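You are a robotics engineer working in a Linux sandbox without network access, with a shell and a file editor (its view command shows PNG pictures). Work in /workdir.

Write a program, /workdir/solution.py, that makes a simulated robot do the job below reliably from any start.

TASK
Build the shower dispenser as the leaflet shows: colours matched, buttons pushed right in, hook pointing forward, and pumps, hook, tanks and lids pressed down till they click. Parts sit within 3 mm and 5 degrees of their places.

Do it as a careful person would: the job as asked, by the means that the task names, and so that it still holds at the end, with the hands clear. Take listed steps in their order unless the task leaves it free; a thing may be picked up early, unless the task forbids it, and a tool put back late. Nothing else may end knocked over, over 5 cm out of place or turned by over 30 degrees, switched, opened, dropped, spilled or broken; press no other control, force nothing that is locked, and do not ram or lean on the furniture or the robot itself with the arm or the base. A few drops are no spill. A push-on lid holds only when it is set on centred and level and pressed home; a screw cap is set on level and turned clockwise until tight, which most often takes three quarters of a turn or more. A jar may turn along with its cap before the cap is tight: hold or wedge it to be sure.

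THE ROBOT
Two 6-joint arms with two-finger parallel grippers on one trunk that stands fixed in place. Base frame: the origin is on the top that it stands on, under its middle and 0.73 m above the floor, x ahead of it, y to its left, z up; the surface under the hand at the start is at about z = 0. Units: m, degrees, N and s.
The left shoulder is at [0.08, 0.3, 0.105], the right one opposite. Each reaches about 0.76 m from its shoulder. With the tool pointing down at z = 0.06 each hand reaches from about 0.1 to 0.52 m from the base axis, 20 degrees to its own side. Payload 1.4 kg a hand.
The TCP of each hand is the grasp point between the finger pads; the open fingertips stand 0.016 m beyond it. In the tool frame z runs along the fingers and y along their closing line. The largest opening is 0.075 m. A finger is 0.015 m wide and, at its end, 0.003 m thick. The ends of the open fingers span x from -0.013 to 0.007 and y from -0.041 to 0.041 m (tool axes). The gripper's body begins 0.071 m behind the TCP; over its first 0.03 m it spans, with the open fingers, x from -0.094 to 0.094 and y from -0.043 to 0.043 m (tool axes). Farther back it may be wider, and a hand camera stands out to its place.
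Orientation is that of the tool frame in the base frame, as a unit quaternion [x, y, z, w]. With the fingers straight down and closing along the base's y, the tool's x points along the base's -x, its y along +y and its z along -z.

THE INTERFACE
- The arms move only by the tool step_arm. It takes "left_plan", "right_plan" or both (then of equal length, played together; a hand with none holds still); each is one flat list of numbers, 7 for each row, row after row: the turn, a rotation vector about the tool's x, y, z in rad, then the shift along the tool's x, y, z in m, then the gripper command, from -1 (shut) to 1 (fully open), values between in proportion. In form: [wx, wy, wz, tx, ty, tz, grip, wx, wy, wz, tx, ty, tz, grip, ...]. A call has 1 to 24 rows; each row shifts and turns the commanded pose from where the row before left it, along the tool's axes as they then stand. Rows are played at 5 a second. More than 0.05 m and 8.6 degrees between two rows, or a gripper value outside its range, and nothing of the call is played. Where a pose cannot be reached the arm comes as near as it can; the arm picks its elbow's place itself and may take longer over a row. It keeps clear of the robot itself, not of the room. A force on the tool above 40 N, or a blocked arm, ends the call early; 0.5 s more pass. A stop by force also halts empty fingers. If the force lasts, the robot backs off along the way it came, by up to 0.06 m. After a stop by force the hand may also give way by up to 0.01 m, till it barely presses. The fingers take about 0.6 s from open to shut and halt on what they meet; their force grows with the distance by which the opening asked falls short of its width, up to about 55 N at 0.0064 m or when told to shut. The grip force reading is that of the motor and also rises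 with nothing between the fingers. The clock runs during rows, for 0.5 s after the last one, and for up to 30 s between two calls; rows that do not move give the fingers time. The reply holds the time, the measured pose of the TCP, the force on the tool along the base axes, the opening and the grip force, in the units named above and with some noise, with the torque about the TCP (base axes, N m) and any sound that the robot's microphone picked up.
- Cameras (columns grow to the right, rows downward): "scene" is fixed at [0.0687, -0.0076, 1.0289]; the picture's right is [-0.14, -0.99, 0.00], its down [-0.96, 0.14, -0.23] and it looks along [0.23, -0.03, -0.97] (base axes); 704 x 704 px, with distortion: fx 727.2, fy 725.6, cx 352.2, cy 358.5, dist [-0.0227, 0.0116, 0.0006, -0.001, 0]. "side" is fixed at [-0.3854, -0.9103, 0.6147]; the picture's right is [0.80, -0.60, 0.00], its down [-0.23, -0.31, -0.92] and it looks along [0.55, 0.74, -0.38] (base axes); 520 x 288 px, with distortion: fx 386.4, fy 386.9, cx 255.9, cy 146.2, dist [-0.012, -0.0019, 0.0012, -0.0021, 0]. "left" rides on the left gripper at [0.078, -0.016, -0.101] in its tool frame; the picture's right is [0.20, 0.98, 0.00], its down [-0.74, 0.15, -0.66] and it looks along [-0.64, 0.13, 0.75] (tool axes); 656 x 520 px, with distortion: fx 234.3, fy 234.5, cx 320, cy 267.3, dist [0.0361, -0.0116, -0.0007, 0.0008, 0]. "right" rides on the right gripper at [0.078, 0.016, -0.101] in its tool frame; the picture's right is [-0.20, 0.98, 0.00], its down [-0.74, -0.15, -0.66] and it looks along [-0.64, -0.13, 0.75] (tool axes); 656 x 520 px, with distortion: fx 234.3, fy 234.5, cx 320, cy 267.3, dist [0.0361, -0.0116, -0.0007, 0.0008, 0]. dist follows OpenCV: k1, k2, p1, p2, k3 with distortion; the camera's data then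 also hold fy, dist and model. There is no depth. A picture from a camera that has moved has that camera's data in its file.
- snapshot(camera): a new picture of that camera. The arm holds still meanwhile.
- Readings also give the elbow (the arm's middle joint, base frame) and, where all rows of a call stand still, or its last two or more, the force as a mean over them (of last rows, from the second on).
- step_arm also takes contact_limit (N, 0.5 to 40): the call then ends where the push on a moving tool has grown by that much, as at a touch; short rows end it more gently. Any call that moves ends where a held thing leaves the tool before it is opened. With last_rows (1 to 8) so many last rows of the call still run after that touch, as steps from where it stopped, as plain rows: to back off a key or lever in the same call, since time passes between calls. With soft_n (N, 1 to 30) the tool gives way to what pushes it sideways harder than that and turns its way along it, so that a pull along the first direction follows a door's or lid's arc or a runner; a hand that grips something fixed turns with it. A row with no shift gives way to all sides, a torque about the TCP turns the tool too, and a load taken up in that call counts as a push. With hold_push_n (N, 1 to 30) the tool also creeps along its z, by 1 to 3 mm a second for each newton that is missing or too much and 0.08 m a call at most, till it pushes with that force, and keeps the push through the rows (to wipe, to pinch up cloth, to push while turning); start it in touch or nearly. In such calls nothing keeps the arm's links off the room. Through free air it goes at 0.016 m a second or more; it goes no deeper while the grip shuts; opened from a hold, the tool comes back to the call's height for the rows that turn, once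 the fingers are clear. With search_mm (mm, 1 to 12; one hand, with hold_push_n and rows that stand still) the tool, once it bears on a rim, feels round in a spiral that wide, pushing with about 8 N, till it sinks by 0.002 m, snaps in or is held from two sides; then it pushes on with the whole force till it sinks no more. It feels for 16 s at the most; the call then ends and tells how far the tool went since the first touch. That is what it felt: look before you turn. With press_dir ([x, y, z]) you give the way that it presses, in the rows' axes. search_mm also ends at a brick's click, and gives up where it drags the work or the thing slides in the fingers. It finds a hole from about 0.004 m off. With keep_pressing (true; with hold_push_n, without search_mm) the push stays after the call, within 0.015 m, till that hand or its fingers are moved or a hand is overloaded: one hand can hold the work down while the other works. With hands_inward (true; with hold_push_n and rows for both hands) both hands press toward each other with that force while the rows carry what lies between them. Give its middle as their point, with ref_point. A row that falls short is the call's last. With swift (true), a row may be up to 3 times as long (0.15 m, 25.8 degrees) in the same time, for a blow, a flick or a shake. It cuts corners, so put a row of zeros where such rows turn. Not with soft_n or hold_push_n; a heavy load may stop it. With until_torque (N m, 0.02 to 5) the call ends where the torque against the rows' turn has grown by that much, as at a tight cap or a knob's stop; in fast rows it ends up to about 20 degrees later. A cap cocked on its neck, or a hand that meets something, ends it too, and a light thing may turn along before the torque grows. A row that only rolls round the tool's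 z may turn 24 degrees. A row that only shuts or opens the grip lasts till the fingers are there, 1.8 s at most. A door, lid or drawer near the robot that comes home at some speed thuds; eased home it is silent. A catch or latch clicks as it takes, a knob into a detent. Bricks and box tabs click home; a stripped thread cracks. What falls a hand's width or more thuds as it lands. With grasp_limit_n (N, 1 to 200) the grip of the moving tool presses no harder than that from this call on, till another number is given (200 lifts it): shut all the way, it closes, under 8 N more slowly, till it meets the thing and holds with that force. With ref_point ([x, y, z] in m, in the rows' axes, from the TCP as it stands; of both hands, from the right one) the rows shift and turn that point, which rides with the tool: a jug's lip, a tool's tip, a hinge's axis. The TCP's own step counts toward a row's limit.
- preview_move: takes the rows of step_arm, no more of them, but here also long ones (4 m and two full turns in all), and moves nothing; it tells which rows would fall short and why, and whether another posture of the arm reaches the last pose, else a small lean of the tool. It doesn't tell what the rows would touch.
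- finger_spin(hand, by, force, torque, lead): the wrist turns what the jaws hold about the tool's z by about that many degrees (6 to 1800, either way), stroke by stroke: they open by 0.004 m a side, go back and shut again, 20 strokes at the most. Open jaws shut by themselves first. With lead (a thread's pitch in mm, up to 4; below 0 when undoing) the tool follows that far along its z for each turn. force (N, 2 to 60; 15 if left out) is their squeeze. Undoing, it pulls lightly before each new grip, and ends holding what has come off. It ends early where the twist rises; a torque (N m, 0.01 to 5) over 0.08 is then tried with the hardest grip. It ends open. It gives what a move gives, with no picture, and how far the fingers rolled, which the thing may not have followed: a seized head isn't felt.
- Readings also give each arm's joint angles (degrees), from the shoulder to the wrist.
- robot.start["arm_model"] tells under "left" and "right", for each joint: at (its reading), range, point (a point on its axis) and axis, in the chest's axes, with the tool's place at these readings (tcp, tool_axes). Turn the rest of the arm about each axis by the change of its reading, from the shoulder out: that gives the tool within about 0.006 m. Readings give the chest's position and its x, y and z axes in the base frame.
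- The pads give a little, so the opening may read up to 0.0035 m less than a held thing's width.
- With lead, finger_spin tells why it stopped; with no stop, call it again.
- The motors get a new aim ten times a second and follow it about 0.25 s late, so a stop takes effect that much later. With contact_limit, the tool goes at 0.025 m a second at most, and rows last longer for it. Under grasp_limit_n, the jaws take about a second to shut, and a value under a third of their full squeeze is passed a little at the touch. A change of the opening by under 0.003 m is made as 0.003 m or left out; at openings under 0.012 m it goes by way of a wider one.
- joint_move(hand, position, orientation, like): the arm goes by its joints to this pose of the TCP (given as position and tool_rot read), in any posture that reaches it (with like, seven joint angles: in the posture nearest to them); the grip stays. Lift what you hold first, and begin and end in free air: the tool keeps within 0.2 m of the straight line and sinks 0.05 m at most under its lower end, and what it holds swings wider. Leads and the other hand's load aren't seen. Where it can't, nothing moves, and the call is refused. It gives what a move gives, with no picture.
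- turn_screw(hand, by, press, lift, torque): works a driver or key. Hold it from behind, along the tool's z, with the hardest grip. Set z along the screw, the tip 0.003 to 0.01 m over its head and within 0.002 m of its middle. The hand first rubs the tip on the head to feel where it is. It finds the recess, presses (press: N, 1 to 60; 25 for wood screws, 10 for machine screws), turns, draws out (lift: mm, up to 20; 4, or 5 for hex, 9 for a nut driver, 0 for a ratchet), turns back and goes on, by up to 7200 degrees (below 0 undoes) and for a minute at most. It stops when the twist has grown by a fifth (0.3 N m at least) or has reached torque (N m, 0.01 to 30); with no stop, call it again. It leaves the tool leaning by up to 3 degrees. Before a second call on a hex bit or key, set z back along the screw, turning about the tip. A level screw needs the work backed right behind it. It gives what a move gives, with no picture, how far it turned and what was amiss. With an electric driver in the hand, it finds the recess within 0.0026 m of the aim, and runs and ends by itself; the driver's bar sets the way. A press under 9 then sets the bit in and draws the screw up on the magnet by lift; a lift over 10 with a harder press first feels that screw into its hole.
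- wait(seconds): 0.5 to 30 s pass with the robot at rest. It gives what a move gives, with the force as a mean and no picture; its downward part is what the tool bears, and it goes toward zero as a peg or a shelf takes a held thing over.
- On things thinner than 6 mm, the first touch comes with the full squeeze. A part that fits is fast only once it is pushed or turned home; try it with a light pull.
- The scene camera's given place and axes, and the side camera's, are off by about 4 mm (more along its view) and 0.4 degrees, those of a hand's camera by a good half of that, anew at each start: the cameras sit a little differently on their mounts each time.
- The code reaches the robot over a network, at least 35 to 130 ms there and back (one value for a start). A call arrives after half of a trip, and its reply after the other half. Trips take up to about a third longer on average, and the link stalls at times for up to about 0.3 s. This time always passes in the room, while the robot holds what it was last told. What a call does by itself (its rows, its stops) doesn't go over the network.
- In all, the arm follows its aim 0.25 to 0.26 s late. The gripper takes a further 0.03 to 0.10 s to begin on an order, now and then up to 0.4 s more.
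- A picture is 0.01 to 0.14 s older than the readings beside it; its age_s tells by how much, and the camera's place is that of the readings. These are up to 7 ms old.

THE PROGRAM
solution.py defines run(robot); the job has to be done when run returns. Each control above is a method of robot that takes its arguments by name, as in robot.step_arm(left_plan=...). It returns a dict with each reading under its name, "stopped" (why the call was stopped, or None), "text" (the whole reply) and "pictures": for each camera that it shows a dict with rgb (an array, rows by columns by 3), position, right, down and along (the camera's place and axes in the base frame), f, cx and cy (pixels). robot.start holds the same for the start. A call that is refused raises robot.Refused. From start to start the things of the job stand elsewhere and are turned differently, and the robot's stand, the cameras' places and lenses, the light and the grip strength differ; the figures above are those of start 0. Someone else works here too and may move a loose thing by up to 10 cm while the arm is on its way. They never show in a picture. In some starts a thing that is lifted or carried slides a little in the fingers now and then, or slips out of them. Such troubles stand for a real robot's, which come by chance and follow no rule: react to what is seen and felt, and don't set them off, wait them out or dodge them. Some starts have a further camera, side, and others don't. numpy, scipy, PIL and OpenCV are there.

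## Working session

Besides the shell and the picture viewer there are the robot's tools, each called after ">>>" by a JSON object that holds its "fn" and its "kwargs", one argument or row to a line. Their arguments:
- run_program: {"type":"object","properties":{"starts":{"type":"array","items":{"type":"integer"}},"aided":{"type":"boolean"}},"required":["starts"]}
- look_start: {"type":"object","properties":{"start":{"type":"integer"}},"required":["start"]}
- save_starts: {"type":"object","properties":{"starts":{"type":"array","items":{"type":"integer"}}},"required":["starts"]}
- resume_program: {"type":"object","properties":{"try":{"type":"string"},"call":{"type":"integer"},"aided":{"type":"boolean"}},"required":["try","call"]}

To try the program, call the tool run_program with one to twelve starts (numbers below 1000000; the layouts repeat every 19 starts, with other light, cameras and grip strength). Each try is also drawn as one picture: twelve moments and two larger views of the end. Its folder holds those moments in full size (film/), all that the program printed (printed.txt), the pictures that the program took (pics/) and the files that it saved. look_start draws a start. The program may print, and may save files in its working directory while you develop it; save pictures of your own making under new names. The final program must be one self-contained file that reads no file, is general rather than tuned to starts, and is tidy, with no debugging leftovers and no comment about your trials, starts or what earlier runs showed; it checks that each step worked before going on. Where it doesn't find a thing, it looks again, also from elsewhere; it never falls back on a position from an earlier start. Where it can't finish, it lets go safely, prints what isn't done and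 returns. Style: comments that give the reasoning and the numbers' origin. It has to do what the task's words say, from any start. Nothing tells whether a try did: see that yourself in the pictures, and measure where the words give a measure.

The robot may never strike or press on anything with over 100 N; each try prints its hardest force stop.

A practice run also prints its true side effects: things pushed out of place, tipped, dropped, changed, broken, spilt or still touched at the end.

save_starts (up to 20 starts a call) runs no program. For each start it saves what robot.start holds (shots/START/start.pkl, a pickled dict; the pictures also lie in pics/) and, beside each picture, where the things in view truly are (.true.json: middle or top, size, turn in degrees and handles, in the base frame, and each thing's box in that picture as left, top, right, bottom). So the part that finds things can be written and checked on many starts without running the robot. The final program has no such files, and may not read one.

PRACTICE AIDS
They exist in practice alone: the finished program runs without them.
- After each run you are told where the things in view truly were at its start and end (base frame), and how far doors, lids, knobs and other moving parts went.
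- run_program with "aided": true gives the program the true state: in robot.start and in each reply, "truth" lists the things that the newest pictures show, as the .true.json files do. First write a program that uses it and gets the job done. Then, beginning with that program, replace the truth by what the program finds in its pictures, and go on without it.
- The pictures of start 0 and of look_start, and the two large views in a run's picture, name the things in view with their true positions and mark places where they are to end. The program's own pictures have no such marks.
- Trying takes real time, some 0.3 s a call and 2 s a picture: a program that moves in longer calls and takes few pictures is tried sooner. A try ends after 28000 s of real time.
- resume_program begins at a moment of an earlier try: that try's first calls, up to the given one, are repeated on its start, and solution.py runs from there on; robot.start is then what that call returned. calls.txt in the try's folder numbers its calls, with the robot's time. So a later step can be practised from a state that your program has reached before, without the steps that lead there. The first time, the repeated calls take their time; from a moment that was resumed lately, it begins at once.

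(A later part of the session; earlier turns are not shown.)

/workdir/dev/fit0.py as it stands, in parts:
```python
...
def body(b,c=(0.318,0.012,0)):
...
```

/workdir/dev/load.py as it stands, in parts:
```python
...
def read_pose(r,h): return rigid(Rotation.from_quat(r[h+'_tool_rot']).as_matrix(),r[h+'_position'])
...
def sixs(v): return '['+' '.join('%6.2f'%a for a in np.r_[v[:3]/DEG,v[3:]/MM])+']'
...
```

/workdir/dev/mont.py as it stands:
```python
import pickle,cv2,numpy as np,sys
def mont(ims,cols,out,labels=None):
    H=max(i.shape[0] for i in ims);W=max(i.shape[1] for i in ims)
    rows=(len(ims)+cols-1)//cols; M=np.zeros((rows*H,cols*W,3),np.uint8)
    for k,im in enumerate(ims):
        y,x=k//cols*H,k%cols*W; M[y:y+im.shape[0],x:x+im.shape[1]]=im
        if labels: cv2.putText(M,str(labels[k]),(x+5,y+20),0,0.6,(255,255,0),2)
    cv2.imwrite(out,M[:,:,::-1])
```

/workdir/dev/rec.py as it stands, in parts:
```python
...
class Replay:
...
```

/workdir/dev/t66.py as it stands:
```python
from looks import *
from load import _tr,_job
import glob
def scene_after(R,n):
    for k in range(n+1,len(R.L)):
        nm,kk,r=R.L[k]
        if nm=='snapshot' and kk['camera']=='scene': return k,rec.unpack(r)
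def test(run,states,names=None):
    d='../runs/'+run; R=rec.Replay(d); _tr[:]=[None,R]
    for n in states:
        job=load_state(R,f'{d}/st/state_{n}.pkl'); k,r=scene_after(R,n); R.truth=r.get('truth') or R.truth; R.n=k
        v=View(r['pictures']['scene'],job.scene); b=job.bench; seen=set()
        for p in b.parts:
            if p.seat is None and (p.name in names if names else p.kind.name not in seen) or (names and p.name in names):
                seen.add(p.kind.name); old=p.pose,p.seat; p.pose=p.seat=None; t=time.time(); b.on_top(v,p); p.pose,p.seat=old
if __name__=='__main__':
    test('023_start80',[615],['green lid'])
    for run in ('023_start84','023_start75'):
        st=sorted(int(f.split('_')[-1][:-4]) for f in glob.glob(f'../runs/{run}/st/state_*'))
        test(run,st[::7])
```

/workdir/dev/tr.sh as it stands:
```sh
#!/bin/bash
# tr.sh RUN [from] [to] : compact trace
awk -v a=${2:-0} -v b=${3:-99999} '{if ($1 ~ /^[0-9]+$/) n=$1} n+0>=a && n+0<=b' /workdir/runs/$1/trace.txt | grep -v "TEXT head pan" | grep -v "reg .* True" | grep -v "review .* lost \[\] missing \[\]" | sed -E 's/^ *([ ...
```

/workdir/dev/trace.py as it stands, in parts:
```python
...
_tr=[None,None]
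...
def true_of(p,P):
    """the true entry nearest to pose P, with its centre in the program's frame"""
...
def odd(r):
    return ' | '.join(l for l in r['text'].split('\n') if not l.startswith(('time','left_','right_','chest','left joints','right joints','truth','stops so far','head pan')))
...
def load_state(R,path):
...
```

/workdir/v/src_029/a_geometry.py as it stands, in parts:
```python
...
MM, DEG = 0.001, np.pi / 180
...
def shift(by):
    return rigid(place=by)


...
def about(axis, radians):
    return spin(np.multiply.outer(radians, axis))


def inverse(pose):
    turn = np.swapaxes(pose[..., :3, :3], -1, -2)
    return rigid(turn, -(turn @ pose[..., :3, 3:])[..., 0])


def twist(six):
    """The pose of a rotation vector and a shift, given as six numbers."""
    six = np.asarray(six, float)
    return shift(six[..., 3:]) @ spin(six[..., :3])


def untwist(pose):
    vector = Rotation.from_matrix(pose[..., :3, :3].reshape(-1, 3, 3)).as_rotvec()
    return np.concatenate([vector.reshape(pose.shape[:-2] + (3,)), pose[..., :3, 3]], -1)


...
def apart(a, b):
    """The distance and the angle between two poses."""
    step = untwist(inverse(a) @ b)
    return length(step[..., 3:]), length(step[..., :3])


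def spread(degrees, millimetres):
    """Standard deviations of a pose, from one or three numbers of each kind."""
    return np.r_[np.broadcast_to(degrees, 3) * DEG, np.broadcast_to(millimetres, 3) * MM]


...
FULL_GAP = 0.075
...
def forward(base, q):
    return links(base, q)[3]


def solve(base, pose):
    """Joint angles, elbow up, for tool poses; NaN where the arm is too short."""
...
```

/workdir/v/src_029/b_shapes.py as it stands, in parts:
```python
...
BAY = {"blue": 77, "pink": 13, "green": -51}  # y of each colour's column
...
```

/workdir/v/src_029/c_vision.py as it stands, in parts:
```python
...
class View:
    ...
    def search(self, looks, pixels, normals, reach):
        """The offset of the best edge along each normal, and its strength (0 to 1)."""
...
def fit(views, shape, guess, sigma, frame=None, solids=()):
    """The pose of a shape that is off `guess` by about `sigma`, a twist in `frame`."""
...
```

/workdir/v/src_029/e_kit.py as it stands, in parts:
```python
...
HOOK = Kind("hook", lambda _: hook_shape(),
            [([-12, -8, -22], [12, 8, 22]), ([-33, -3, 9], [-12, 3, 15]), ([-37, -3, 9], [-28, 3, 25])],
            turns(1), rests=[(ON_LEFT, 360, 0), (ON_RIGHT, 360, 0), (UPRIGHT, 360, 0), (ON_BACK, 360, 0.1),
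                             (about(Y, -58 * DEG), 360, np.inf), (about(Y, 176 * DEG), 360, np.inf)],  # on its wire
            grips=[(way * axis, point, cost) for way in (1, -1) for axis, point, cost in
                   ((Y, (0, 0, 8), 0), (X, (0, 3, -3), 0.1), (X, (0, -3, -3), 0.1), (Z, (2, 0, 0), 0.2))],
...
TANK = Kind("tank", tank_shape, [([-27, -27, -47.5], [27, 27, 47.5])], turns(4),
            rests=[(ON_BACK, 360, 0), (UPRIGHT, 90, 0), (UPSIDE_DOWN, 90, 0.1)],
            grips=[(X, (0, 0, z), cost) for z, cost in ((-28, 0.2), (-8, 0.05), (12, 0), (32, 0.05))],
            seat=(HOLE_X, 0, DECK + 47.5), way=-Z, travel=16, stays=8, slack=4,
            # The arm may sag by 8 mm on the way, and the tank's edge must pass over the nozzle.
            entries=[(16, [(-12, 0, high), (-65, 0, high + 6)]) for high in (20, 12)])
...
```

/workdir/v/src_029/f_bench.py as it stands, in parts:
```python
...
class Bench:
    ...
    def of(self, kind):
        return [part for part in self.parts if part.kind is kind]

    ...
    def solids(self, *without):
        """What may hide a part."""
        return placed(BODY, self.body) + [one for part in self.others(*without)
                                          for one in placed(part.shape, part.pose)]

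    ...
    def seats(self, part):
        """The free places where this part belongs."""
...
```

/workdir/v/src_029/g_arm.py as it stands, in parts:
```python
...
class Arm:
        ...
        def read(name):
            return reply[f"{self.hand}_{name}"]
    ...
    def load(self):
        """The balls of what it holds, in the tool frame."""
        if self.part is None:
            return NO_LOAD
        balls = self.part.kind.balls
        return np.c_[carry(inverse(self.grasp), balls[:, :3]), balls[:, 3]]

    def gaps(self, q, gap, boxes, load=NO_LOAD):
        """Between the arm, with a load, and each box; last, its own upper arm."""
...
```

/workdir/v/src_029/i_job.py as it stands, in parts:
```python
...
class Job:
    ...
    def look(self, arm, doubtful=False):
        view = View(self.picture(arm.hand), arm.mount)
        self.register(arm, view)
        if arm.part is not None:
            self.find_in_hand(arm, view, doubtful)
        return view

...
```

```bash
cd /workdir; grep -E "TIP|BODY" runs/028_start1110/trace.txt | cut -c1-110; python3 -c "
import pickle,collections
r=pickle.load(open('/tmp/r85.pkl','rb')); print(collections.Counter((x[0],x[4]) for x in r if x[2]>4)); print([(x[1],x[2]) for x in r if '1110' in x[0]])"; dev/tr.sh 028_start1110 395 470 | awk '!s[$0]++' | cut -c1-150 | grep -v "pick "
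```

```text
 424  950.7 TIP right 0.34378886852163787
 500 1138.8   BODY True 0.74 0.84 [-1.50  4.56  0.01 -1.48 -0.84 16.24]
 559 1274.6   BODY False 0.75 0.86 [-0.19  4.78  0.25 -1.20  0.17 16.25]
Counter({('029_start1119', True): 12, ('029_start1118', False): 9, ('029_start1120', True): 9, ('029_start1114', True): 6, ('028_start1102', True): 6, ('029_start1113', True): 5, ('029_start1115', True): 5, ('029_start1116', True): 5, ('029_start1117', True): 5, ('029_start1122', True): 5, ('029_start1123', True): 5, ('028_start1105', True): 5, ('028_start1109', True): 5, ('028_start1111', True): 5, ('028_start1110', False): 2, ('029_start1118', True): 1, ('028_start1110', True): 1})
[(305, np.float64(-0.1)), (385, np.float64(-0.1)), (432, np.float64(5.6)), (500, np.float64(5.6)), (559, np.float64(5.6)), (684, np.float64(-0.1)), (717, np.float64(-0.1))]
397 hand 0.53/61 [0.05 1.16 -0.15 0.58 0.07 0.78] gap 53.2
397 true [-60 14 144] tilt 1 yaw 180.0, est-true [0.6 0 -0.1]
398 glide [-0.47 3.06 -2.61] F [-0.5 -5.2 0.7]
400 settle x2 0.9 [0.02 -0.20 0.26 -1.11 0.70 0.24]
401 hand 0.59/61 [-0.14 0.01 0.10 -0.13 0.02 0.11] gap 53.2
401 true [7 12 129] tilt 1 yaw 179.0, est-true [0.4 -0.6 -0.4]
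401 gate [0.17 0.16 -0.45 -0.09 -1.61 0.10]
402 glide [1.38 -0.02 1.17] F [0 1.8 2.5]
404 hand 0.65/54 [-0.09 -0.02 -0.02 -0.07 0.05 0.05] gap 53.2
404 true [8 14 111] tilt 1 yaw 180.0, est-true [1.1 -1 0]
404 sink True [1.61 -0 1.54]
405 fingers 61.0 -> 61.2 0.0
406 glide [0.67 3.12 -1.28] F [0.8 0.5 -2]
406 ADVANCE ['blue tank', 'pink tank', 'green tank']
406 push pink tank right cost 2.1 lean 20
412 measure 1.8 0.53/134 [0.04 -0.17 -0.45 -0.15 -0.31 1.83] true [8 13 111] tilt 0 yaw 180.0, est-true [-0.7 -0.3 0.3]
414 settle x2 1.0 [0.11 -0.24 -0.00 0.87 -0.21 -0.58]
415 glide [-0.52 0.59 -0.13] F [2.4 2.8 1.9]
416 fingers 0.0 -> 53.2 51.9
417 glide [-0.83 0.6 1.64] F [4.6 4.1 3]
418 bear 10 [-0.57 -1 0.24] F [0.6 0.7 7.9] lag 2.0
419 bear 18 [-1.04 -1.24 -1.04] F [0.4 1.3 17.1] lag 3.9
420 TEXT heard: snap
420 bear 25 [-2.94 -3.33 -4.57] F [-0.4 1.6 24.8] lag 5.3
422 fingers 61.0 -> 61.2 0.0
423 glide [0.5 -0.09 -1.63] F [-2.6 -1.6 -3.1]
424 measure 0.6 0.60/119 [-0.04 -0.08 -0.55 -0.26 -0.18 0.65] true [8 13 110] tilt 0 yaw 179.0, est-true [-0.8 -0.2 0.1]
424 HOME pink tank true [8 13 110] tilt 0 yaw 179.0, est-true [-0.5 0 -0.5]
424 TIP right 0.34378886852163787
427 glide [-3.18 -0.78 -1.7] F [-4.1 -2.3 -1.8]
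429 glide [-0.92 1.05 0.02] F [2.7 2.5 1.5]
429 ADVANCE ['blue tank', 'green tank']
436 settle x1 0.7 [0.65 0.10 0.30 1.02 -0.59 2.32]
437 glide [-0.68 -0.53 1.7] F [0.2 -0.4 1.6]
438 fingers 0.0 -> 53.4 52.5
439 glide [-2.76 1.57 -2.4] F [-5.2 3 -2.9]
440 hand 0.74/116 [-0.74 -1.09 -1.16 -4.67 0.35 5.28] gap 53.4
440 true [85 149 125] tilt 90 yaw -32.0, est-true [-0.1 -4.9 -2.5]
440 place stage [-100 160 39] up[-1 0 0] lean 19
442 hand 0.76/116 [-0.22 0.02 -0.16 -0.04 0.12 0.07] gap 53.4
442 true [-103 166 96] tilt 90 yaw 8.0, est-true [0.6 -2.6 -5.1]
443 glide [-2.2 2.87 0.22] F [-0.4 0.3 0.9]
444 glide [-2.82 2.37 -0.17] F [0.5 -0.2 0.4]
445 fingers 61.0 -> 61.4 0.1
446 glide [-3.36 4.45 -1.94] F [0.8 0.7 -2.5]
452 settle x1 1.2 [-0.17 -0.06 -0.13 -1.17 0.91 -0.63]
453 glide [-0.57 0.34 1.63] F [0.3 0.2 2.2]
454 fingers 0.0 -> 53.3 51.9
455 glide [-0.85 -1.3 -5.02] F [-0.2 0 -3.1]
456 hand 0.65/99 [0.79 0.27 0.81 -8.18 -0.33 10.09] gap 53.3
456 true [-103 163 94] tilt 89 yaw 68.0, est-true [-2.1 -1.3 -7.4]
456 place SEAT16 [8 -51 110] up[0 0 1] lean 60
459 hand 0.66/98 [0.17 -0.07 -0.01 0.07 0.09 -0.02] gap 53.3
459 true [-49 -53 168] tilt 1 yaw -91.0, est-true [-3.5 0.1 -2.6]
460 glide [-0.37 0.26 -2.07] F [-5.7 1.2 -2.3]
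463 settle x3 1.3 [0.20 0.17 0.10 -0.78 -0.93 -0.20]
464 hand 0.66/98 [-0.08 0.29 -0.02 -0.07 -0.06 0.07] gap 53.3
464 true [10 -50 130] tilt 1 yaw -90.0, est-true [-1.5 -0.8 -1.8]
464 gate [0.78 0.62 -0.10 1.04 0.20 -0.32]
465 glide [0.92 0.85 3.35] F [2.3 -3.7 4.3]
466 bear 4 [1.65 -0.95 2.34] F [0.9 -0.3 6.5] lag 3.8
467 bear 7 [1.13 -2.08 0.81] F [-0.2 0.3 7.5] lag 6.5
469 hand 0.65/98 [-0.10 0.17 0.14 0.18 0.00 -0.28] gap 53.3
469 true [10 -50 115] tilt 0 yaw -90.0, est-true [-0.9 -0.8 -1.2]
469 sink True [1.58 0.22 4.33]
470 fingers 61.0 -> 61.4 0.0
```

```bash
cd /workdir/dev; cat > t86.py <<'EOF'
"""hook insertions from the traces"""
import glob,re,sys
rows=[]
for d in sum([sorted(glob.glob('../runs/%s*'%a)) for a in sys.argv[1:]],[]):
    try: L=open(d+'/trace.txt').read().split('\n')
    except: continue
    cur=None; last=None; hand=None
    for l in L:
        l=re.sub(r'\s+',' ',l).replace('[ ','[').replace('. ',' ').replace('.]',']')
        if ' hand ' in l and 'gap' in l: hand=l
        if 'place SEAT8' in l or ('place SEAT' in l and '-97' in l):
            if cur is None: cur=dict(run=d[8:],n=l.split()[0],pecks=0,first=None,lean=l.split()[-1]); rows.append(cur)
        if cur is None: continue
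        m=re.search(r'^ ?\d+ [\d.]+ true (\[.*?\]) tilt (\d+) yaw (\S+), est-true (\[.*?\])',l)
        if m: last=m.groups()
        if ' gate ' in l:
            cur['pecks']+=1
            if cur['first'] is None: cur['first']=last; cur['gap']=hand.split()[-1]; cur['sc']=hand.split()[3]
        if ' sink True' in l: cur['in']=last[0]; cur['short']=l.split()[-1]
        if ' measure ' in l:
            m=re.search(r'true (\[.*?\]) tilt (\d+)',l); cur['rest']=m.groups() if m else None; cur['meas']=l.split()[3:5]; cur=None
        elif 'TROUBLE' in l: cur['rest']=l[l.index('TROUBLE'):][:40]; cur=None
for r in rows:
    if r['first']: print(r['run'],r['n'],'gap',r['gap'][:2],'lean',r['lean'],r['sc'],'tilt',r['first'][1],r['first'][3],'pecks',r['pecks'],r.get('in'),r.get('rest'),r.get('meas'))
EOF
python3 t86.py 023 024 025 027 028 029 > /tmp/h.txt; wc -l /tmp/h.txt; awk '{for(i=1;i<=NF;i++) if($i=="tilt") c[$(i+1)]++} END{for(k in c) print k,c[k]}' /tmp/h.txt | sort -n | tr '\n' ';'; echo; awk '{print $4}' /tmp/h.txt | sort | uniq -c | tr '\n' ';'; echo; grep -E "tilt ([4-9]|[0-9][0-9]) |pecks [2-9]|'([4-9]|[0-9][0-9])'\)" /tmp/h.txt
```

```text
74 /tmp/h.txt
0 26;1 32;2 6;3 3;4 1;5 1;6 3;8 1;11 1;
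      1 14;     38 15;     35 23;
023_start61 333 gap 23 lean 51 0.56/85 tilt 6 [-0.6 -2.3 -0.2] pecks 9 None TROUBLE the hook does not go into its se None
023_start61 467 gap 23 lean 51 0.62/83 tilt 3 [0.7 -1.1 0.7] pecks 7 [-9 -99 78] ('[-9 -97 63]', '0') ['0.9', '0.44/91']
023_start85 458 gap 15 lean 21 0.63/52 tilt 1 [-1.3 -0.1 -1.1] pecks 4 [-8 -98 80] ('[-8 -98 63]', '0') ['1.4', '0.40/82']
024_start80 384 gap 23 lean 50 0.58/83 tilt 4 [-0.3 -1.5 0.2] pecks 9 None TROUBLE the hook does not go into its se None
024_start87 368 gap 15 lean 36 0.64/50 tilt 6 [-2 -1 -0.6] pecks 9 None TROUBLE the hook does not go into its se None
024_start91 415 gap 23 lean 40 0.52/62 tilt 0 [-0.7 1 -0.1] pecks 2 [-7 -98 79] ('[-8 -97 63]', '0') ['0.9', '0.39/91']
025_start95 438 gap 23 lean 40 0.57/62 tilt 0 [0.3 -0.8 1.1] pecks 9 None TROUBLE the hook does not go into its se None
027_start1012 381 gap 23 lean 33 0.58/62 tilt 6 [-0.1 2.2 0.8] pecks 2 [-9 -96 78] ('[-8 -97 63]', '0') ['-0.1', '0.53/88']
027_start1013 391 gap 15 lean 10 0.63/79 tilt 1 [-3.7 0.3 2.6] pecks 8 None TROUBLE the hook has shifted in the fing None
027_start1015 371 gap 23 lean 40 0.56/62 tilt 1 [-0.3 -1 -0.9] pecks 6 None TROUBLE the right arm is held up  None
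028_start1102 333 gap 23 lean 40 0.57/62 tilt 0 [-0.4 0.6 -1.9] pecks 3 [-8 -98 82] ('[-9 -97 63]', '0') ['2.2', '0.36/95']
028_start1107 399 gap 23 lean 28 0.60/62 tilt 11 [0.2 3.4 0.4] pecks 9 None TROUBLE the hook does not go into its se None
028_start1110 326 gap 23 lean 40 0.58/62 tilt 1 [0.3 0.5 -0.7] pecks 3 [-9 -98 82] ('[-8 -97 63]', '0') ['1.4', '0.50/73']
028_start1111 502 gap 15 lean 20 0.54/60 tilt 0 [-0.7 -0 -1.4] pecks 2 [-9 -97 78] ('[-9 -98 63]', '0') ['2.6', '0.59/82']
029_start1116 539 gap 15 lean 30 0.76/51 tilt 1 [-0.3 0.6 0.1] pecks 3 [-8 -97 78] ('[-7 -97 63]', '0') ['1.7', '0.53/70']
029_start1121 350 gap 15 lean 34 0.76/45 tilt 8 [-2.9 0.1 -2.8] pecks 1 [-5 -97 83] ('[-13 -98 67]', '40') ['18.5', '0.28/121']
029_start1123 309 gap 23 lean 50 0.61/81 tilt 5 [-0.4 -0.9 -2.3] pecks 9 None TROUBLE the hook does not go into its se None
```

```bash
cd /workdir; dev/tr.sh 029_start1121 325 353 | awk '!s[$0]++' | cut -c1-170; tail -12 /tmp/h.txt | cut -c1-150
```

```text
325 settle x1 0.8 [-0.34 0.06 0.40 0.71 0.50 -0.21]
326 glide [-0.34 1.5 -0.71] F [-1.4 0.6 1.8]
327 fingers 0.0 -> 23.0 54.8
328 glide [-0.56 -0.4 -1.92] F [1.5 -0.7 -2.5]
329 hand 0.70/62 [-0.02 7.18 1.19 3.37 0.51 -2.39] gap 23.0
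329 true [-77 -162 57] tilt 90 yaw 70.0, est-true [-0.8 2.2 -1]
329 place stage [-100 -90 34] up[0 0 1] lean 33
331 hand 0.63/62 [-0.12 -0.05 -0.51 -0.24 -0.42 0.98] gap 23.0
331 true [-110 -98 99] tilt 8 yaw -59.0, est-true [-1.4 1.4 0.3]
332 glide [-1.51 0.06 -1.63] F [-0.1 0.6 2.1]
333 glide [-1.01 0.91 2.42] F [0.8 -1 5]
334 fingers 31.0 -> 31.0 0.0
335 glide [-0.27 1.66 -2.1] F [0.6 -0.9 -3]
335 pick hook [-100 -90 34] up[0 0 1] cost 1.2 right lean 10 w16 true [-117 -91 36] tilt 0 yaw -87.0, est-true [6.2 -5.2 -0.5]
338 pick hook [-104 -92 34] up[0.01 -0.08 1] cost 1.3 left lean 31 w16 true [-117 -91 36] tilt 0 yaw -87.0, est-true [0.5 -1.9 -0.1]
344 pick hook [-106 -92 35] up[-0.08 -0.08 0.99] cost 0.6 left lean 26 w16 true [-117 -91 36] tilt 0 yaw -87.0, est-true [-1.2 -2 1.5]
346 settle x2 1.1 [-0.07 -0.05 0.19 -0.42 0.75 -1.22]
347 glide [-1.1 0.46 0.64] F [-1.5 1.2 3.1]
348 fingers 0.0 -> 15.0 55.1
349 glide [-0.07 -0.81 -7.01] F [0.5 0.4 -1.7]
350 hand 0.84/45 [-0.15 -3.59 1.69 -2.83 0.21 2.94] gap 15.0
350 true [-116 -94 82] tilt 3 yaw -87.0, est-true [-3 0.1 -2.1]
350 place SEAT8 [4 -98 76] up[0 0 1] lean 34
352 hand 0.76/46 [0.10 0.01 0.29 0.01 0.08 -0.12] gap 15.0
352 true [-6 -100 118] tilt 8 yaw -89.0, est-true [-2.9 0.1 -2.2]
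029_start1113 394 gap 15 lean 30 0.69/52 tilt 1 [0.4 -0.5 -0.5] pecks 1 [-9 -97 79] ('[-9 -97 63]', '0') ['1.0', '0.46/70']
029_start1114 346 gap 23 lean 40 0.59/62 tilt 0 [-0.3 0.6 -1.1] pecks 1 [-8 -98 81] ('[-8 -97 63]', '0') ['0.9', '0.40/97']
029_start1115 424 gap 15 lean 20 0.48/77 tilt 0 [-1.6 0.9 0.6] pecks 1 [-6 -98 76] ('[-7 -97 63]', '0') ['2.7', '0.55/84']
029_start1116 539 gap 15 lean 30 0.76/51 tilt 1 [-0.3 0.6 0.1] pecks 3 [-8 -97 78] ('[-7 -97 63]', '0') ['1.7', '0.53/70']
029_start1117 325 gap 23 lean 40 0.54/62 tilt 1 [-0.6 -0.4 -1.2] pecks 1 [-7 -97 79] ('[-8 -97 63]', '0') ['0.6', '0.43/92']
029_start1118 322 gap 15 lean 10 0.57/70 tilt 0 [0.5 -0.6 0.3] pecks 1 [-8 -97 77] ('[-8 -97 63]', '0') ['0.5', '0.44/90']
029_start1119 386 gap 15 lean 10 0.58/74 tilt 1 [1 0.5 -1.1] pecks 1 [-8 -98 77] ('[-8 -98 63]', '0') ['3.2', '0.51/85']
029_start1120 362 gap 15 lean 20 0.48/68 tilt 1 [0 0.4 0.5] pecks 1 [-8 -97 77] ('[-8 -97 63]', '0') ['12.2', '0.44/77']
029_start1121 350 gap 15 lean 34 0.76/45 tilt 8 [-2.9 0.1 -2.8] pecks 1 [-5 -97 83] ('[-13 -98 67]', '40') ['18.5', '0.28/121']
029_start1122 360 gap 23 lean 50 0.59/83 tilt 1 [-0.2 0.3 -0.3] pecks 1 [-9 -97 78] ('[-9 -97 63]', '0') ['0.2', '0.44/97']
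029_start1123 309 gap 23 lean 50 0.61/81 tilt 5 [-0.4 -0.9 -2.3] pecks 9 None TROUBLE the hook does not go into its se None
029_start1123 443 gap 23 lean 40 0.59/63 tilt 1 [-0.3 0.1 -1.1] pecks 1 [-8 -98 80] ('[-9 -97 63]', '0') ['0.3', '0.48/93']
```

```bash
cd /workdir/dev; ls ../runs/029_start1121/st | grep look | sed 's/look_//;s/.pkl//' | sort -n | awk '$1>325 && $1<430' | tr '\n' ' '; python3 looks.py ../runs/029_start1121 338 344 350 365 373 389 z >/dev/null; python3 -c "
import cv2; a=cv2.imread('../v/a.png'); print(a.shape); cv2.imwrite('../v/a.png',cv2.resize(a,None,fx=0.8,fy=0.8,interpolation=cv2.INTER_AREA))"
```

```text
328 330 337 343 349 351 357 360 364 372 388 393 399 404 409 412 415 419 426 (1200, 1800, 3)
```

View /workdir/v/a.png

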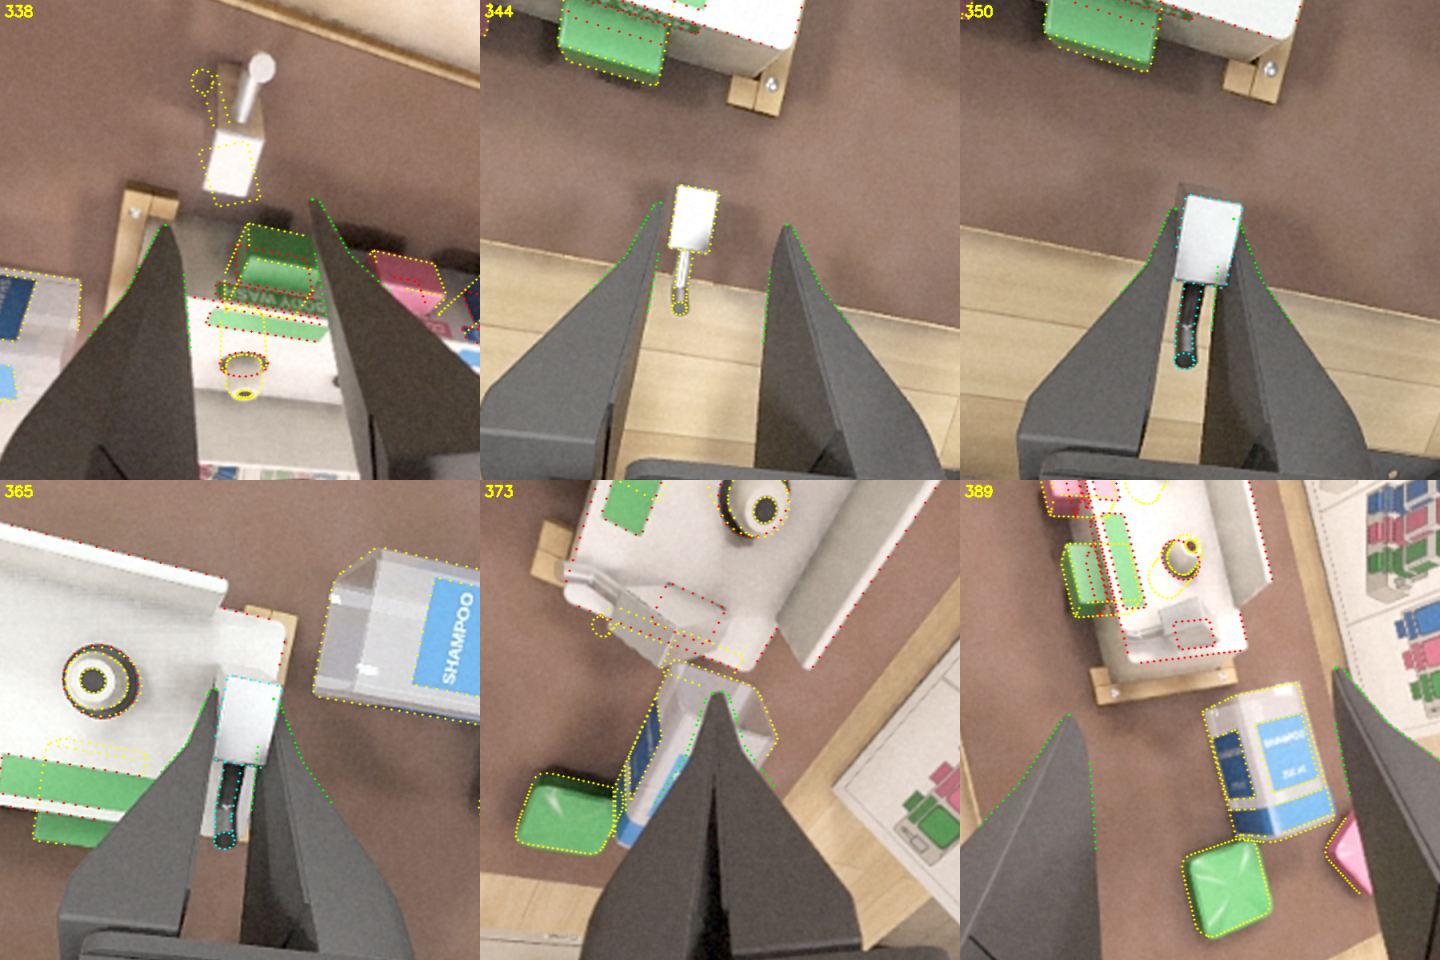

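```bash
cd /workdir/dev; cat > t87.py <<'EOF'
"""toppled hook against upright, in looks at the hook's seat"""
from looks import *
from load import _tr,_job
import load
from multiprocessing import Pool
TOP=shift(np.array([-7,0,14.4])*MM)@about(Y,-40*DEG)
def one(a):
    d,ns=a; R=rec.Replay(d); out=[]
    for n in ns:
        R.n=n-1; _tr[:]=[open('/dev/null','w'),R]
        job=load_state(R,f'{d}/st/look_{n-1}.pkl'); load.save_state=lambda *a:None
        if job.looker.part is not None: continue
        v=job.look(job.looker); b=job.bench; p=b.of(HOOK)[0]; seat=b.body@shift(HOOK.seat); so=b.solids(p)
        v.blind=np.ones_like(v.blind); sg=spread(1.5,[0.6,0.6,3.6])
        up=max((fit([v],p.shape,shift(h*Z)@seat,sg,solids=so) for h in np.arange(0,HOOK.travel,5*MM)),key=lambda o:o.merit)
        tp=fit([v],p.shape,seat@TOP,spread([1,2,1],1),solids=so)
        out.append((d[8:],n,up.score,up.count,tp.score,tp.count,sixs(untwist(inverse(seat@TOP)@tp.pose)),true_of(p,tp.pose)))
    return out
def after(d,pat):
    L=open(d+'/trace.txt').read().split('\n'); looks=sorted(int(f.split('_')[-1][:-4])+1 for f in glob.glob(d+'/st/look_*'))
    return [next(k for k in looks if k>int(l.split()[0])) for l in L if pat(l)]
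if __name__=='__main__':
    cv2.setNumThreads(1)
    d='../runs/029_start1121'; jobs=[(d,after(d,lambda l:'push hook' in l or ('look_at' in l and '84.' in l)))]
    for d in sum([sorted(glob.glob('../runs/%s*'%a)) for a in ('025','027','028','029')],[]):
        if '1121' not in d: jobs.append((d,after(d,lambda l:'push hook' in l)[:1]+after(d,lambda l:'push green button' in l)[:1]))
    with Pool(2) as P: res=P.map(one,jobs,1)
    for r in res[0]: print(r[:2],'up %.2f/%d top %.2f/%d'%r[2:6],*r[6:])
    rest=[r for r in sum(res[1:],[]) if r[5]>12]; print(len(rest),'top score',np.percentile([r[4] for r in rest],[50,90,99,100]).round(2))
    for r in sorted(rest,key=lambda r:-r[4])[:8]: print(r[:2],'up %.2f/%d top %.2f/%d'%r[2:6],r[7])
EOF
time python3 t87.py; cat t73.py | cut -c1-250
```

```text
('029_start1121', 373) up 0.28/121 top 0.48/114 [-0.60  0.82  1.35 -0.32 -0.72 -0.53] true [-13. -98.  67.] tilt 40 yaw -90.0, est-true [-0.  -0.5  0.1]
('029_start1121', 389) up 0.20/109 top 0.44/98 [-0.49  0.13 -0.53 -0.70  0.95  0.09] true [-14. -97.  67.] tilt 40 yaw -90.0, est-true [0.4 0.6 0.2]
('029_start1121', 405) up 0.29/81 top 0.47/32 [-0.27 -0.68  0.71  0.15 -0.38 -0.46] true [-14. -97.  67.] tilt 40 yaw -90.0, est-true [ 1.5 -1.   0.1]
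('029_start1121', 427) up 0.18/104 top 0.41/112 [-0.62  0.31 -0.34 -0.48  0.63 -0.02] true [-14. -97.  67.] tilt 40 yaw -90.0, est-true [0.6 0.2 0.3]
('029_start1121', 465) up 0.35/95 top 0.54/116 [-0.25 -0.10 -0.11 -0.63  0.85  0.53] true [-14. -97.  67.] tilt 40 yaw -90.0, est-true [0.1 0.4 0.5]
('029_start1121', 500) up 0.44/76 top 0.49/62 [-0.35 -0.58  0.23 -0.57 -0.03 -0.19] true [-14. -97.  67.] tilt 40 yaw -90.0, est-true [ 0.7 -0.6 -0.1]
('029_start1121', 529) up 0.22/93 top 0.55/126 [ 0.18  1.13  0.02 -0.44  0.72  0.26] true [-14. -97.  67.] tilt 40 yaw -90.0, est-true [0.3 0.2 0.6]
('029_start1121', 568) up 0.25/132 top 0.66/134 [ 0.15  1.03 -0.92 -0.51  0.52 -0.09] true [-14. -97.  67.] tilt 40 yaw -90.0, est-true [0.5 0.2 0.3]
('029_start1121', 597) up 0.34/63 top 0.56/92 [ 0.29 -0.22  0.82 -0.86  0.65 -0.05] true [-14. -97.  67.] tilt 40 yaw -90.0, est-true [ 0.4 -0.  -0.1]
('029_start1121', 612) up 0.26/84 top 0.64/113 [-0.09  0.05  0.51 -0.71  0.39 -0.38] true [-14. -97.  67.] tilt 40 yaw -90.0, est-true [ 0.7 -0.2 -0.2]
('029_start1121', 644) up 0.42/72 top 0.56/100 [-0.22  1.17  0.10  0.10  0.54 -0.20] true [-14. -97.  67.] tilt 40 yaw -90.0, est-true [1.  0.  0.6]
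('029_start1121', 676) up 0.18/95 top 0.67/139 [-0.56  0.63  0.47 -0.65  0.24  0.04] true [-14. -97.  67.] tilt 40 yaw -90.0, est-true [ 0.4 -0.3  0.2]
('029_start1121', 720) up 0.20/106 top 0.44/99 [-0.10  0.87 -0.16 -0.28  0.69  0.07] true [-14. -97.  67.] tilt 40 yaw -90.0, est-true [0.6 0.2 0.5]
('029_start1121', 752) up 0.22/94 top 0.56/114 [-0.32  0.03 -0.29 -0.43  0.93  0.02] true [-14. -97.  67.] tilt 40 yaw -90.0, est-true [0.6 0.5 0.3]
('029_start1121', 790) up 0.27/80 top 0.61/132 [-0.12 -0.27  1.02 -0.97  0.56 -0.41] true [-14. -97.  67.] tilt 40 yaw -90.0, est-true [ 0.5 -0.2 -0.5]
('029_start1121', 827) up 0.30/88 top 0.56/85 [ 0.13  0.96  0.00 -0.37  0.96  0.21] true [-14. -97.  67.] tilt 40 yaw -90.0, est-true [0.4 0.5 0.6]
('029_start1121', 837) up 0.31/78 top 0.57/57 [-0.66 -1.48  0.77  0.12 -0.30 -0.64] true [-14. -97.  67.] tilt 40 yaw -90.0, est-true [ 1.6 -0.9 -0.2]
('029_start1121', 850) up 0.30/89 top 0.64/105 [-0.07  1.28 -0.25 -0.34  0.78 -0.04] true [-14. -97.  67.] tilt 40 yaw -90.0, est-true [0.6 0.3 0.5]
79 top score [0.22 0.27 0.33 0.35]
('029_start1115', 255) up 0.44/33 top 0.35/77 true [ -83. -177.   36.] tilt 0 yaw -90.0, est-true [69.7 77.3 32.6]
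('028_start1111', 536) up 0.59/82 top 0.33/121 true [ -9. -98.  63.] tilt 0 yaw -90.0, est-true [-5.   2.   5.3]
('028_start1105', 350) up 0.40/38 top 0.31/77 true [ -83. -198.   20.] tilt 90 yaw 91.0, est-true [70.1 99.2 48.3]
('028_start1111', 420) up 0.29/82 top 0.31/110 true [ -78. -153.   20.] tilt 90 yaw -38.0, est-true [65.  55.5 45.7]
('028_start1109', 213) up 0.45/42 top 0.30/76 true [ -95. -172.   20.] tilt 90 yaw 35.0, est-true [82.2 73.  48.1]
('029_start1116', 479) up 0.48/44 top 0.29/75 true [ -89. -152.   20.] tilt 90 yaw 142.0, est-true [76.4 51.9 47.9]
('028_start1100', 235) up 0.35/34 top 0.29/75 true [ -84. -177.   36.] tilt 0 yaw -90.0, est-true [70.9 77.5 32. ]
('029_start1113', 373) up 0.41/69 top 0.27/119 true [ -84. -177.   36.] tilt 0 yaw -90.0, est-true [70.8 79.2 30.8]
from t66 import *
from load import _tr,_job
run=sys.argv[1]; d='../runs/'+run; R=rec.Replay(d); _tr[:]=[None,R]
st=sorted(int(f.split('_')[-1][:-4]) for f in glob.glob(f'{d}/st/look_*'))
for n in map(int,sys.argv[2:]):
    k=max(s for s in st if s<n); job=load_state(R,f'{d}/st/look_{k}.pkl'); b=job.bench; arm=job.looker
    nm,kk,r=R.L[n]; arm.take(r); print(n,nm,arm.hand,'q',arm.q/DEG,'off',arm.offset/DEG,'gap',arm.gap,'F',arm.force); print('  ',odd(r)[:200])
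    boxes=job.boxes(arm); names=['table','board','body','plate','jig','jig','leaflet','pole0','pole1','pole2','standL','colL','standR','colR']+['cloth']*len(b.clutter)+[p.name for p in b.others() for _ in p.boxes()]+['oup','ofore','otool','own']
    load=np.vstack([arm.load(),[*arm.mount[:3,3],CAMERA_RADIUS]]); pts,rad=arm_balls(arm.base,arm.q+arm.offset,arm.gap,load)
    G=np.array([box_gaps(p[None],r_,boxes) for p,r_ in zip(pts,rad)])/MM
    nb=len(HAND_BALLS)
    for nm_,sl in (('finger',slice(0,nb-17)),('palm',slice(nb-17,nb-5)),('motor',slice(nb-5,nb)),('load',slice(nb,len(pts)-9)),('cam',slice(len(pts)-9,len(pts)-8)),('wrist',slice(-8,-4)),('fore',slice(-4,None))):
        g=G[sl]
        if len(g): g=g.min(0); print('  ',nm_,[(names[i],round(g[i])) for i in np.argsort(g)[:3]])
    print('   own',arm.gaps(arm.q,arm.gap,boxes,arm.load())[-1]/MM,'elbow',links(arm.base,arm.q+arm.offset)[1][:3,3],'wrist',links(arm.base,arm.q+arm.offset)[2][:3,3])
real	0m38.443s
user	1m11.439s
sys	0m2.381s
```

```bash
cd /workdir/dev; cat > t88.py <<'EOF'
from t66 import *
from load import _tr,_job
d='../runs/029_start1118'; R=rec.Replay(d); _tr[:]=[open('/dev/null','w'),R]
job=load_state(R,f'{d}/st/look_711.pkl'); b=job.bench; tank=b.of(TANK)[0]
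bx=[(b.seats(tank)[0]@shift([0.006,0,0.004]),TANK.half)]; aims={a.hand:forward(a.stand,a.aim) for a in job.arms}
for n in range(711,726):
    nm,kk,r=R.L[n]
    tr=[t['centre'] for t in (r.get('truth') or []) if t['name'] in('pink conditioner tank',)]
    if nm!='step_arm': print(n,nm,tr); continue
    h='left' if 'left_plan' in kk else 'right'; arm=[a for a in job.arms if a.hand==h][0]; P=[]
    for row in np.reshape(kk[h+'_plan'],(-1,7)): aims[h]=aims[h]@twist(row[:6]); P.append(aims[h])
    q=solve(arm.stand,np.array(P)); print(n,h,'least gap to the unknown tank %.0f mm'%(arm.gaps(q,FULL_GAP,bx)[:,0].min()/MM),r[h+'_wrist_force'],odd(r)[:80])
EOF
python3 t88.py; ls scenes.py det.py; head -30 scenes.py | cut -c1-220
```

```text
711 right least gap to the unknown tank 20 mm [-0.5, -0.2, -1.4] 
712 snapshot [[0.332, -0.175, 0.113]]
713 right least gap to the unknown tank 20 mm [0.7, -0.1, 0.8] 
714 right least gap to the unknown tank 345 mm [0.7, -0.8, 1.2] 
715 right least gap to the unknown tank 129 mm [-1.5, -1.2, -0.3] 
716 snapshot [[0.332, -0.175, 0.113]]
717 right least gap to the unknown tank 9 mm [-1.6, -2.6, -1.3] 
718 snapshot [[0.332, -0.175, 0.113]]
719 right least gap to the unknown tank 7 mm [3.1, -2.0, 3.4] 
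720 right least gap to the unknown tank 329 mm [-0.5, -2.6, 3.4] 
721 right least gap to the unknown tank 82 mm [-0.3, -1.6, 0.9] 
722 snapshot [[0.414, -0.293, 0.113]]
723 right least gap to the unknown tank 104 mm [1.6, -0.6, -1.5] 
724 left least gap to the unknown tank 319 mm [-3.8, 1.6, -3.4] 
725 left least gap to the unknown tank 65 mm [0.2, 1.3, 0.0] 
det.py
scenes.py
"""detection on all first scene pictures"""
from load import *
from multiprocessing import Pool
def one(e):
    name,p0,pic,T=e; pic=dict(pic,rgb=cv2.imdecode(pic['rgb'],1)); b=Bench(); v=View(pic,given_pose(p0))
    if not b.find_body(v): return name,'NO BODY',[]
    f=b.locate(v,spread(0.5,[5,5,8]),v.pose); v.pose=b.body@inverse(f.pose)@v.pose; b.find_surroundings(v); b.review(v,False)
    B=np.array([t for t in T if t['name']=='dispenser body'][0]['centre'])*[1,1,0]; bad=[]; sc=[]
    for p in b.parts:
        nm={'pump':'pump unit','hook':'flannel hook'}.get(p.kind.name)
        c=[t for t in T if t['name']==nm or (p.colour and t['name'].startswith(p.colour) and t['name'].endswith(p.kind.name))]
        if p.pose is None: bad.append('%s missing%s'%(p.name,'' if c else '(hidden)')); continue
        x=carry(inverse(b.body)@p.pose,np.array([[-0.0125,0,0.0015]])*(p.kind is HOOK))[0]
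        e=min([length(np.array(t['centre'])-B-x) for t in c],default=9); sc.append(max(p.debug) if isinstance(p.debug,list) else p.debug)
        if e>9*MM: bad.append('%s off %.0f (%s)'%(p.name,e/MM,p.debug))
    return name,bad,sc
if __name__=='__main__':
    cv2.setNumThreads(1); S=[e for e in pickle.load(open('scenes.pkl','rb')) if len(sys.argv)<2 or any(e[0].endswith('t'+a) for a in sys.argv[1:])]
    with Pool(2) as P: res=P.map(one,S)
    for n,bad,sc in res:
        if bad: print(n,bad)
    sc=np.concatenate([r[2] for r in res]); print(len(S),'scenes; score percentiles',np.percentile(sc,[1,5,25,50]))
```

```bash
cd /workdir/dev; python3 - <<'EOF'
s=open('t88.py').read()
s=s.replace("bx=[(b.seats(tank)[0]@shift([0.006,0,0.004]),TANK.half)]","bx=[(b.body@shift([0.014,y*MM,0.114])@about(Y,5.8*DEG),TANK.half) for y in BAY.values()]")
s=s.replace("""'least gap to the unknown tank %.0f mm'%(arm.gaps(q,FULL_GAP,bx)[:,0].min()/MM)""","""'gaps blue/pink/green',(arm.gaps(q,FULL_GAP,bx)[:,:3].min(0)/MM).round(),len(q),'rows; end miss %.0f'%(apart(aims[h],read_pose(r,h))[0]/MM)""")
open('t88.py','w').write(s)
EOF
python3 t88.py | grep -v snap; time python3 scenes.py > /tmp/sc_old.txt; cat /tmp/sc_old.txt | cut -c1-150 | tail -30
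```

```text
711 right gaps blue/pink/green [ 20.  47. 104.] 8 rows; end miss 129 [-0.5, -0.2, -1.4] 
713 right gaps blue/pink/green [20. 33. 53.] 24 rows; end miss 123 [0.7, -0.1, 0.8] 
714 right gaps blue/pink/green [346. 296. 252.] 8 rows; end miss 121 [0.7, -0.8, 1.2] 
715 right gaps blue/pink/green [128.  76.  36.] 24 rows; end miss 130 [-1.5, -1.2, -0.3] 
717 right gaps blue/pink/green [9. 3. 8.] 22 rows; end miss 139 [-1.6, -2.6, -1.3] 
719 right gaps blue/pink/green [ 8. 25. 47.] 24 rows; end miss 125 [3.1, -2.0, 3.4] 
720 right gaps blue/pink/green [330. 278. 232.] 11 rows; end miss 120 [-0.5, -2.6, 3.4] 
721 right gaps blue/pink/green [ 82.  18. -18.] 22 rows; end miss 115 [-0.3, -1.6, 0.9] 
723 right gaps blue/pink/green [104.  40. -13.] 22 rows; end miss 122 [1.6, -0.6, -1.5] 
724 left gaps blue/pink/green [319. 380. 442.] 24 rows; end miss 5 [-3.8, 1.6, -3.4] 
725 left gaps blue/pink/green [ 68. 121. 176.] 18 rows; end miss 5 [0.2, 1.3, 0.0] 
016_start35 ['pump missing', 'pump missing', 'blue button missing', 'pink lid off 10 ([np.float64(0.64), np.float64(0.64)])']
018_start35 ['pump missing', 'pump missing', 'blue button missing', 'pink lid off 10 ([np.float64(0.65), np.float64(0.65)])']
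018_start47 ['pump missing', 'pink tank missing']
019_start35 ['pump missing', 'pump missing', 'blue button missing', 'pink lid off 11 ([np.float64(0.67), np.float64(0.67)])']
019_start47 ['pump missing', 'pink tank missing']
020_start24 ['blue button missing']
020_start35 ['pump missing', 'pump missing', 'blue button missing', 'pink lid off 10 ([np.float64(0.66), np.float64(0.66)])']
022_start66 ['pink tank missing']
022_start68 ['pump missing']
022_start71 ['green button missing']
022_start75 ['pump missing']
023_start68 ['pump missing']
023_start75 ['pump missing']
023_start81 ['blue button off 12 ([np.float64(0.59), np.float64(0.54), np.float64(0.66)])']
023_start82 ['blue button missing']
024_start68 ['pump missing']
58 scenes; score percentiles [0.46 0.56 0.71 0.79]
real	6m51.999s
user	12m29.652s
sys	0m1.378s
```

```bash
cd /workdir/dev; sed -i 's/range(711,726)/range(712,726)/' t88.py; python3 t88.py | grep -v snap
```

```text
713 right gaps blue/pink/green [40. 38. 52.] 24 rows; end miss 4 [0.7, -0.1, 0.8] 
714 right gaps blue/pink/green [371. 341. 309.] 8 rows; end miss 4 [0.7, -0.8, 1.2] 
715 right gaps blue/pink/green [244. 183. 125.] 24 rows; end miss 6 [-1.5, -1.2, -0.3] 
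717 right gaps blue/pink/green [10. 32. 27.] 22 rows; end miss 5 [-1.6, -2.6, -1.3] 
719 right gaps blue/pink/green [ 2. 22. 44.] 24 rows; end miss 6 [3.1, -2.0, 3.4] 
720 right gaps blue/pink/green [369. 336. 293.] 11 rows; end miss 5 [-0.5, -2.6, 3.4] 
721 right gaps blue/pink/green [177. 113.  49.] 22 rows; end miss 7 [-0.3, -1.6, 0.9] 
723 right gaps blue/pink/green [200. 136.  72.] 22 rows; end miss 5 [1.6, -0.6, -1.5] 
724 left gaps blue/pink/green [319. 380. 442.] 24 rows; end miss 5 [-3.8, 1.6, -3.4] 
725 left gaps blue/pink/green [ 68. 121. 176.] 18 rows; end miss 5 [0.2, 1.3, 0.0] 
```

```bash
cd /workdir/dev; cat > t89.py <<'EOF'
"""for each hook insertion: the last pick estimate, in-hand jumps, and the true tilt at the gate"""
import glob,re,sys
for d in sum([sorted(glob.glob('../runs/%s*'%a)) for a in sys.argv[1:]],[]):
    try: L=open(d+'/trace.txt').read().split('\n')
    except: continue
    pick=None; jumps=[]; on=False; seat=False
    for l in L:
        l=re.sub(r'\s+',' ',l).replace('[ ','[').replace('. ',' ').replace('.]',']').replace(' ]',']').strip()
        if ' pick ' in l:
            on=' pick hook' in l
            if on: pick=re.search(r'hook (\[.*?\]) up(\[.*?\]).*tilt (\d+)',l); jumps=[]; seat=False
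        if not on: continue
        m=re.search(r'^(\d+) \S+ hand (\S+) \[(.*?)\]',l)
        if m and abs(float(m[3].split()[1]))>1.5: jumps.append((m[1],m[2],m[3].split()[1]))
        if 'place SEAT' in l: seat=True
        m=re.search(r'^\d+ \S+ true .*tilt (\d+)',l)
        if m: t=int(m[1])
        if seat and ' gate ' in l:
            on=False
            if pick is None: continue
            up=[abs(float(x)) for x in pick[2][1:-1].split()]; tipped=sorted(up)[1]>0.04
            if jumps or t>2 or tipped: print(d[8:],'pick',pick[1],pick[2],'true tilt',pick[3],'jumps',jumps,'-> tilt',t)
EOF
python3 t89.py 022 023 024 025 027 028 029
```

```text
022_start67 pick [-99 163 20] [-0 -1 0] true tilt 90 jumps [('322', '0.58/51', '1.56')] -> tilt 2
022_start72 pick [-98 -161 20] [-0 -1 0] true tilt 90 jumps [('327', '0.46/51', '1.74')] -> tilt 2
022_start80 pick [-78 -185 34] [-0 0 1] true tilt 0 jumps [] -> tilt 5
022_start80 pick [102 -30 34] [-0 -0 1] true tilt 57 jumps [] -> tilt 57
023_start58 pick [-42 -145 20] [-0 -1 0] true tilt 90 jumps [('332', '0.64/62', '2.50')] -> tilt 2
023_start61 pick [-54 -167 20] [-0 -1 -0] true tilt 90 jumps [('336', '0.63/83', '-1.92'), ('341', '0.61/85', '-1.55')] -> tilt 6
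023_start61 pick [-51 -169 20] [-0.01 -1 0] true tilt 90 jumps [('475', '0.60/83', '-1.73')] -> tilt 3
023_start80 pick [-53 -166 20] [-0 -1 0] true tilt 90 jumps [('314', '0.49/81', '-1.76')] -> tilt 1
023_start81 pick [-103 -89 21] [-0.05 -1 -0] true tilt 90 jumps [('393', '0.57/62', '2.67')] -> tilt 2
023_start83 pick [-99 -89 20] [-0 -1 0] true tilt 90 jumps [('381', '0.61/62', '2.51')] -> tilt 3
023_start85 pick [-109 -158 35] [0.01 -0.07 1] true tilt 0 jumps [] -> tilt 1
024_start58 pick [-41 -145 20] [-0 -1 0] true tilt 90 jumps [('336', '0.61/62', '1.95')] -> tilt 2
024_start61 pick [-53 -167 20] [-0 -1 0] true tilt 90 jumps [('312', '0.50/81', '-2.06'), ('315', '0.62/82', '1.65')] -> tilt 1
024_start80 pick [-53 -167 20] [-0.01 -1 0] true tilt 90 jumps [('393', '0.62/83', '-2.04'), ('396', '0.58/83', '-1.90')] -> tilt 4
024_start87 pick [-71 -177 34] [-0 -0 1] true tilt 0 jumps [('368', '0.81/49', '-6.13')] -> tilt 6
027_start1009 pick [-51 -194 20] [-0.01 -1 -0] true tilt 90 jumps [] -> tilt 3
027_start1012 pick [-102 -90 20] [-0.04 -1 -0] true tilt 90 jumps [('381', '0.65/62', '7.16')] -> tilt 6
027_start1013 pick [-71 -177 34] [0 0 1] true tilt 0 jumps [('400', '0.63/79', '2.69')] -> tilt 1
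028_start1107 pick [-100 -92 20] [-0.04 -1 -0] true tilt 90 jumps [('399', '0.55/61', '11.89')] -> tilt 11
029_start1121 pick [-106 -92 35] [-0.08 -0.08 0.99] true tilt 0 jumps [('350', '0.84/45', '-3.59')] -> tilt 8
029_start1123 pick [-51 -194 20] [-0 -1 0] true tilt 90 jumps [('311', '0.70/81', '-4.42')] -> tilt 5
```

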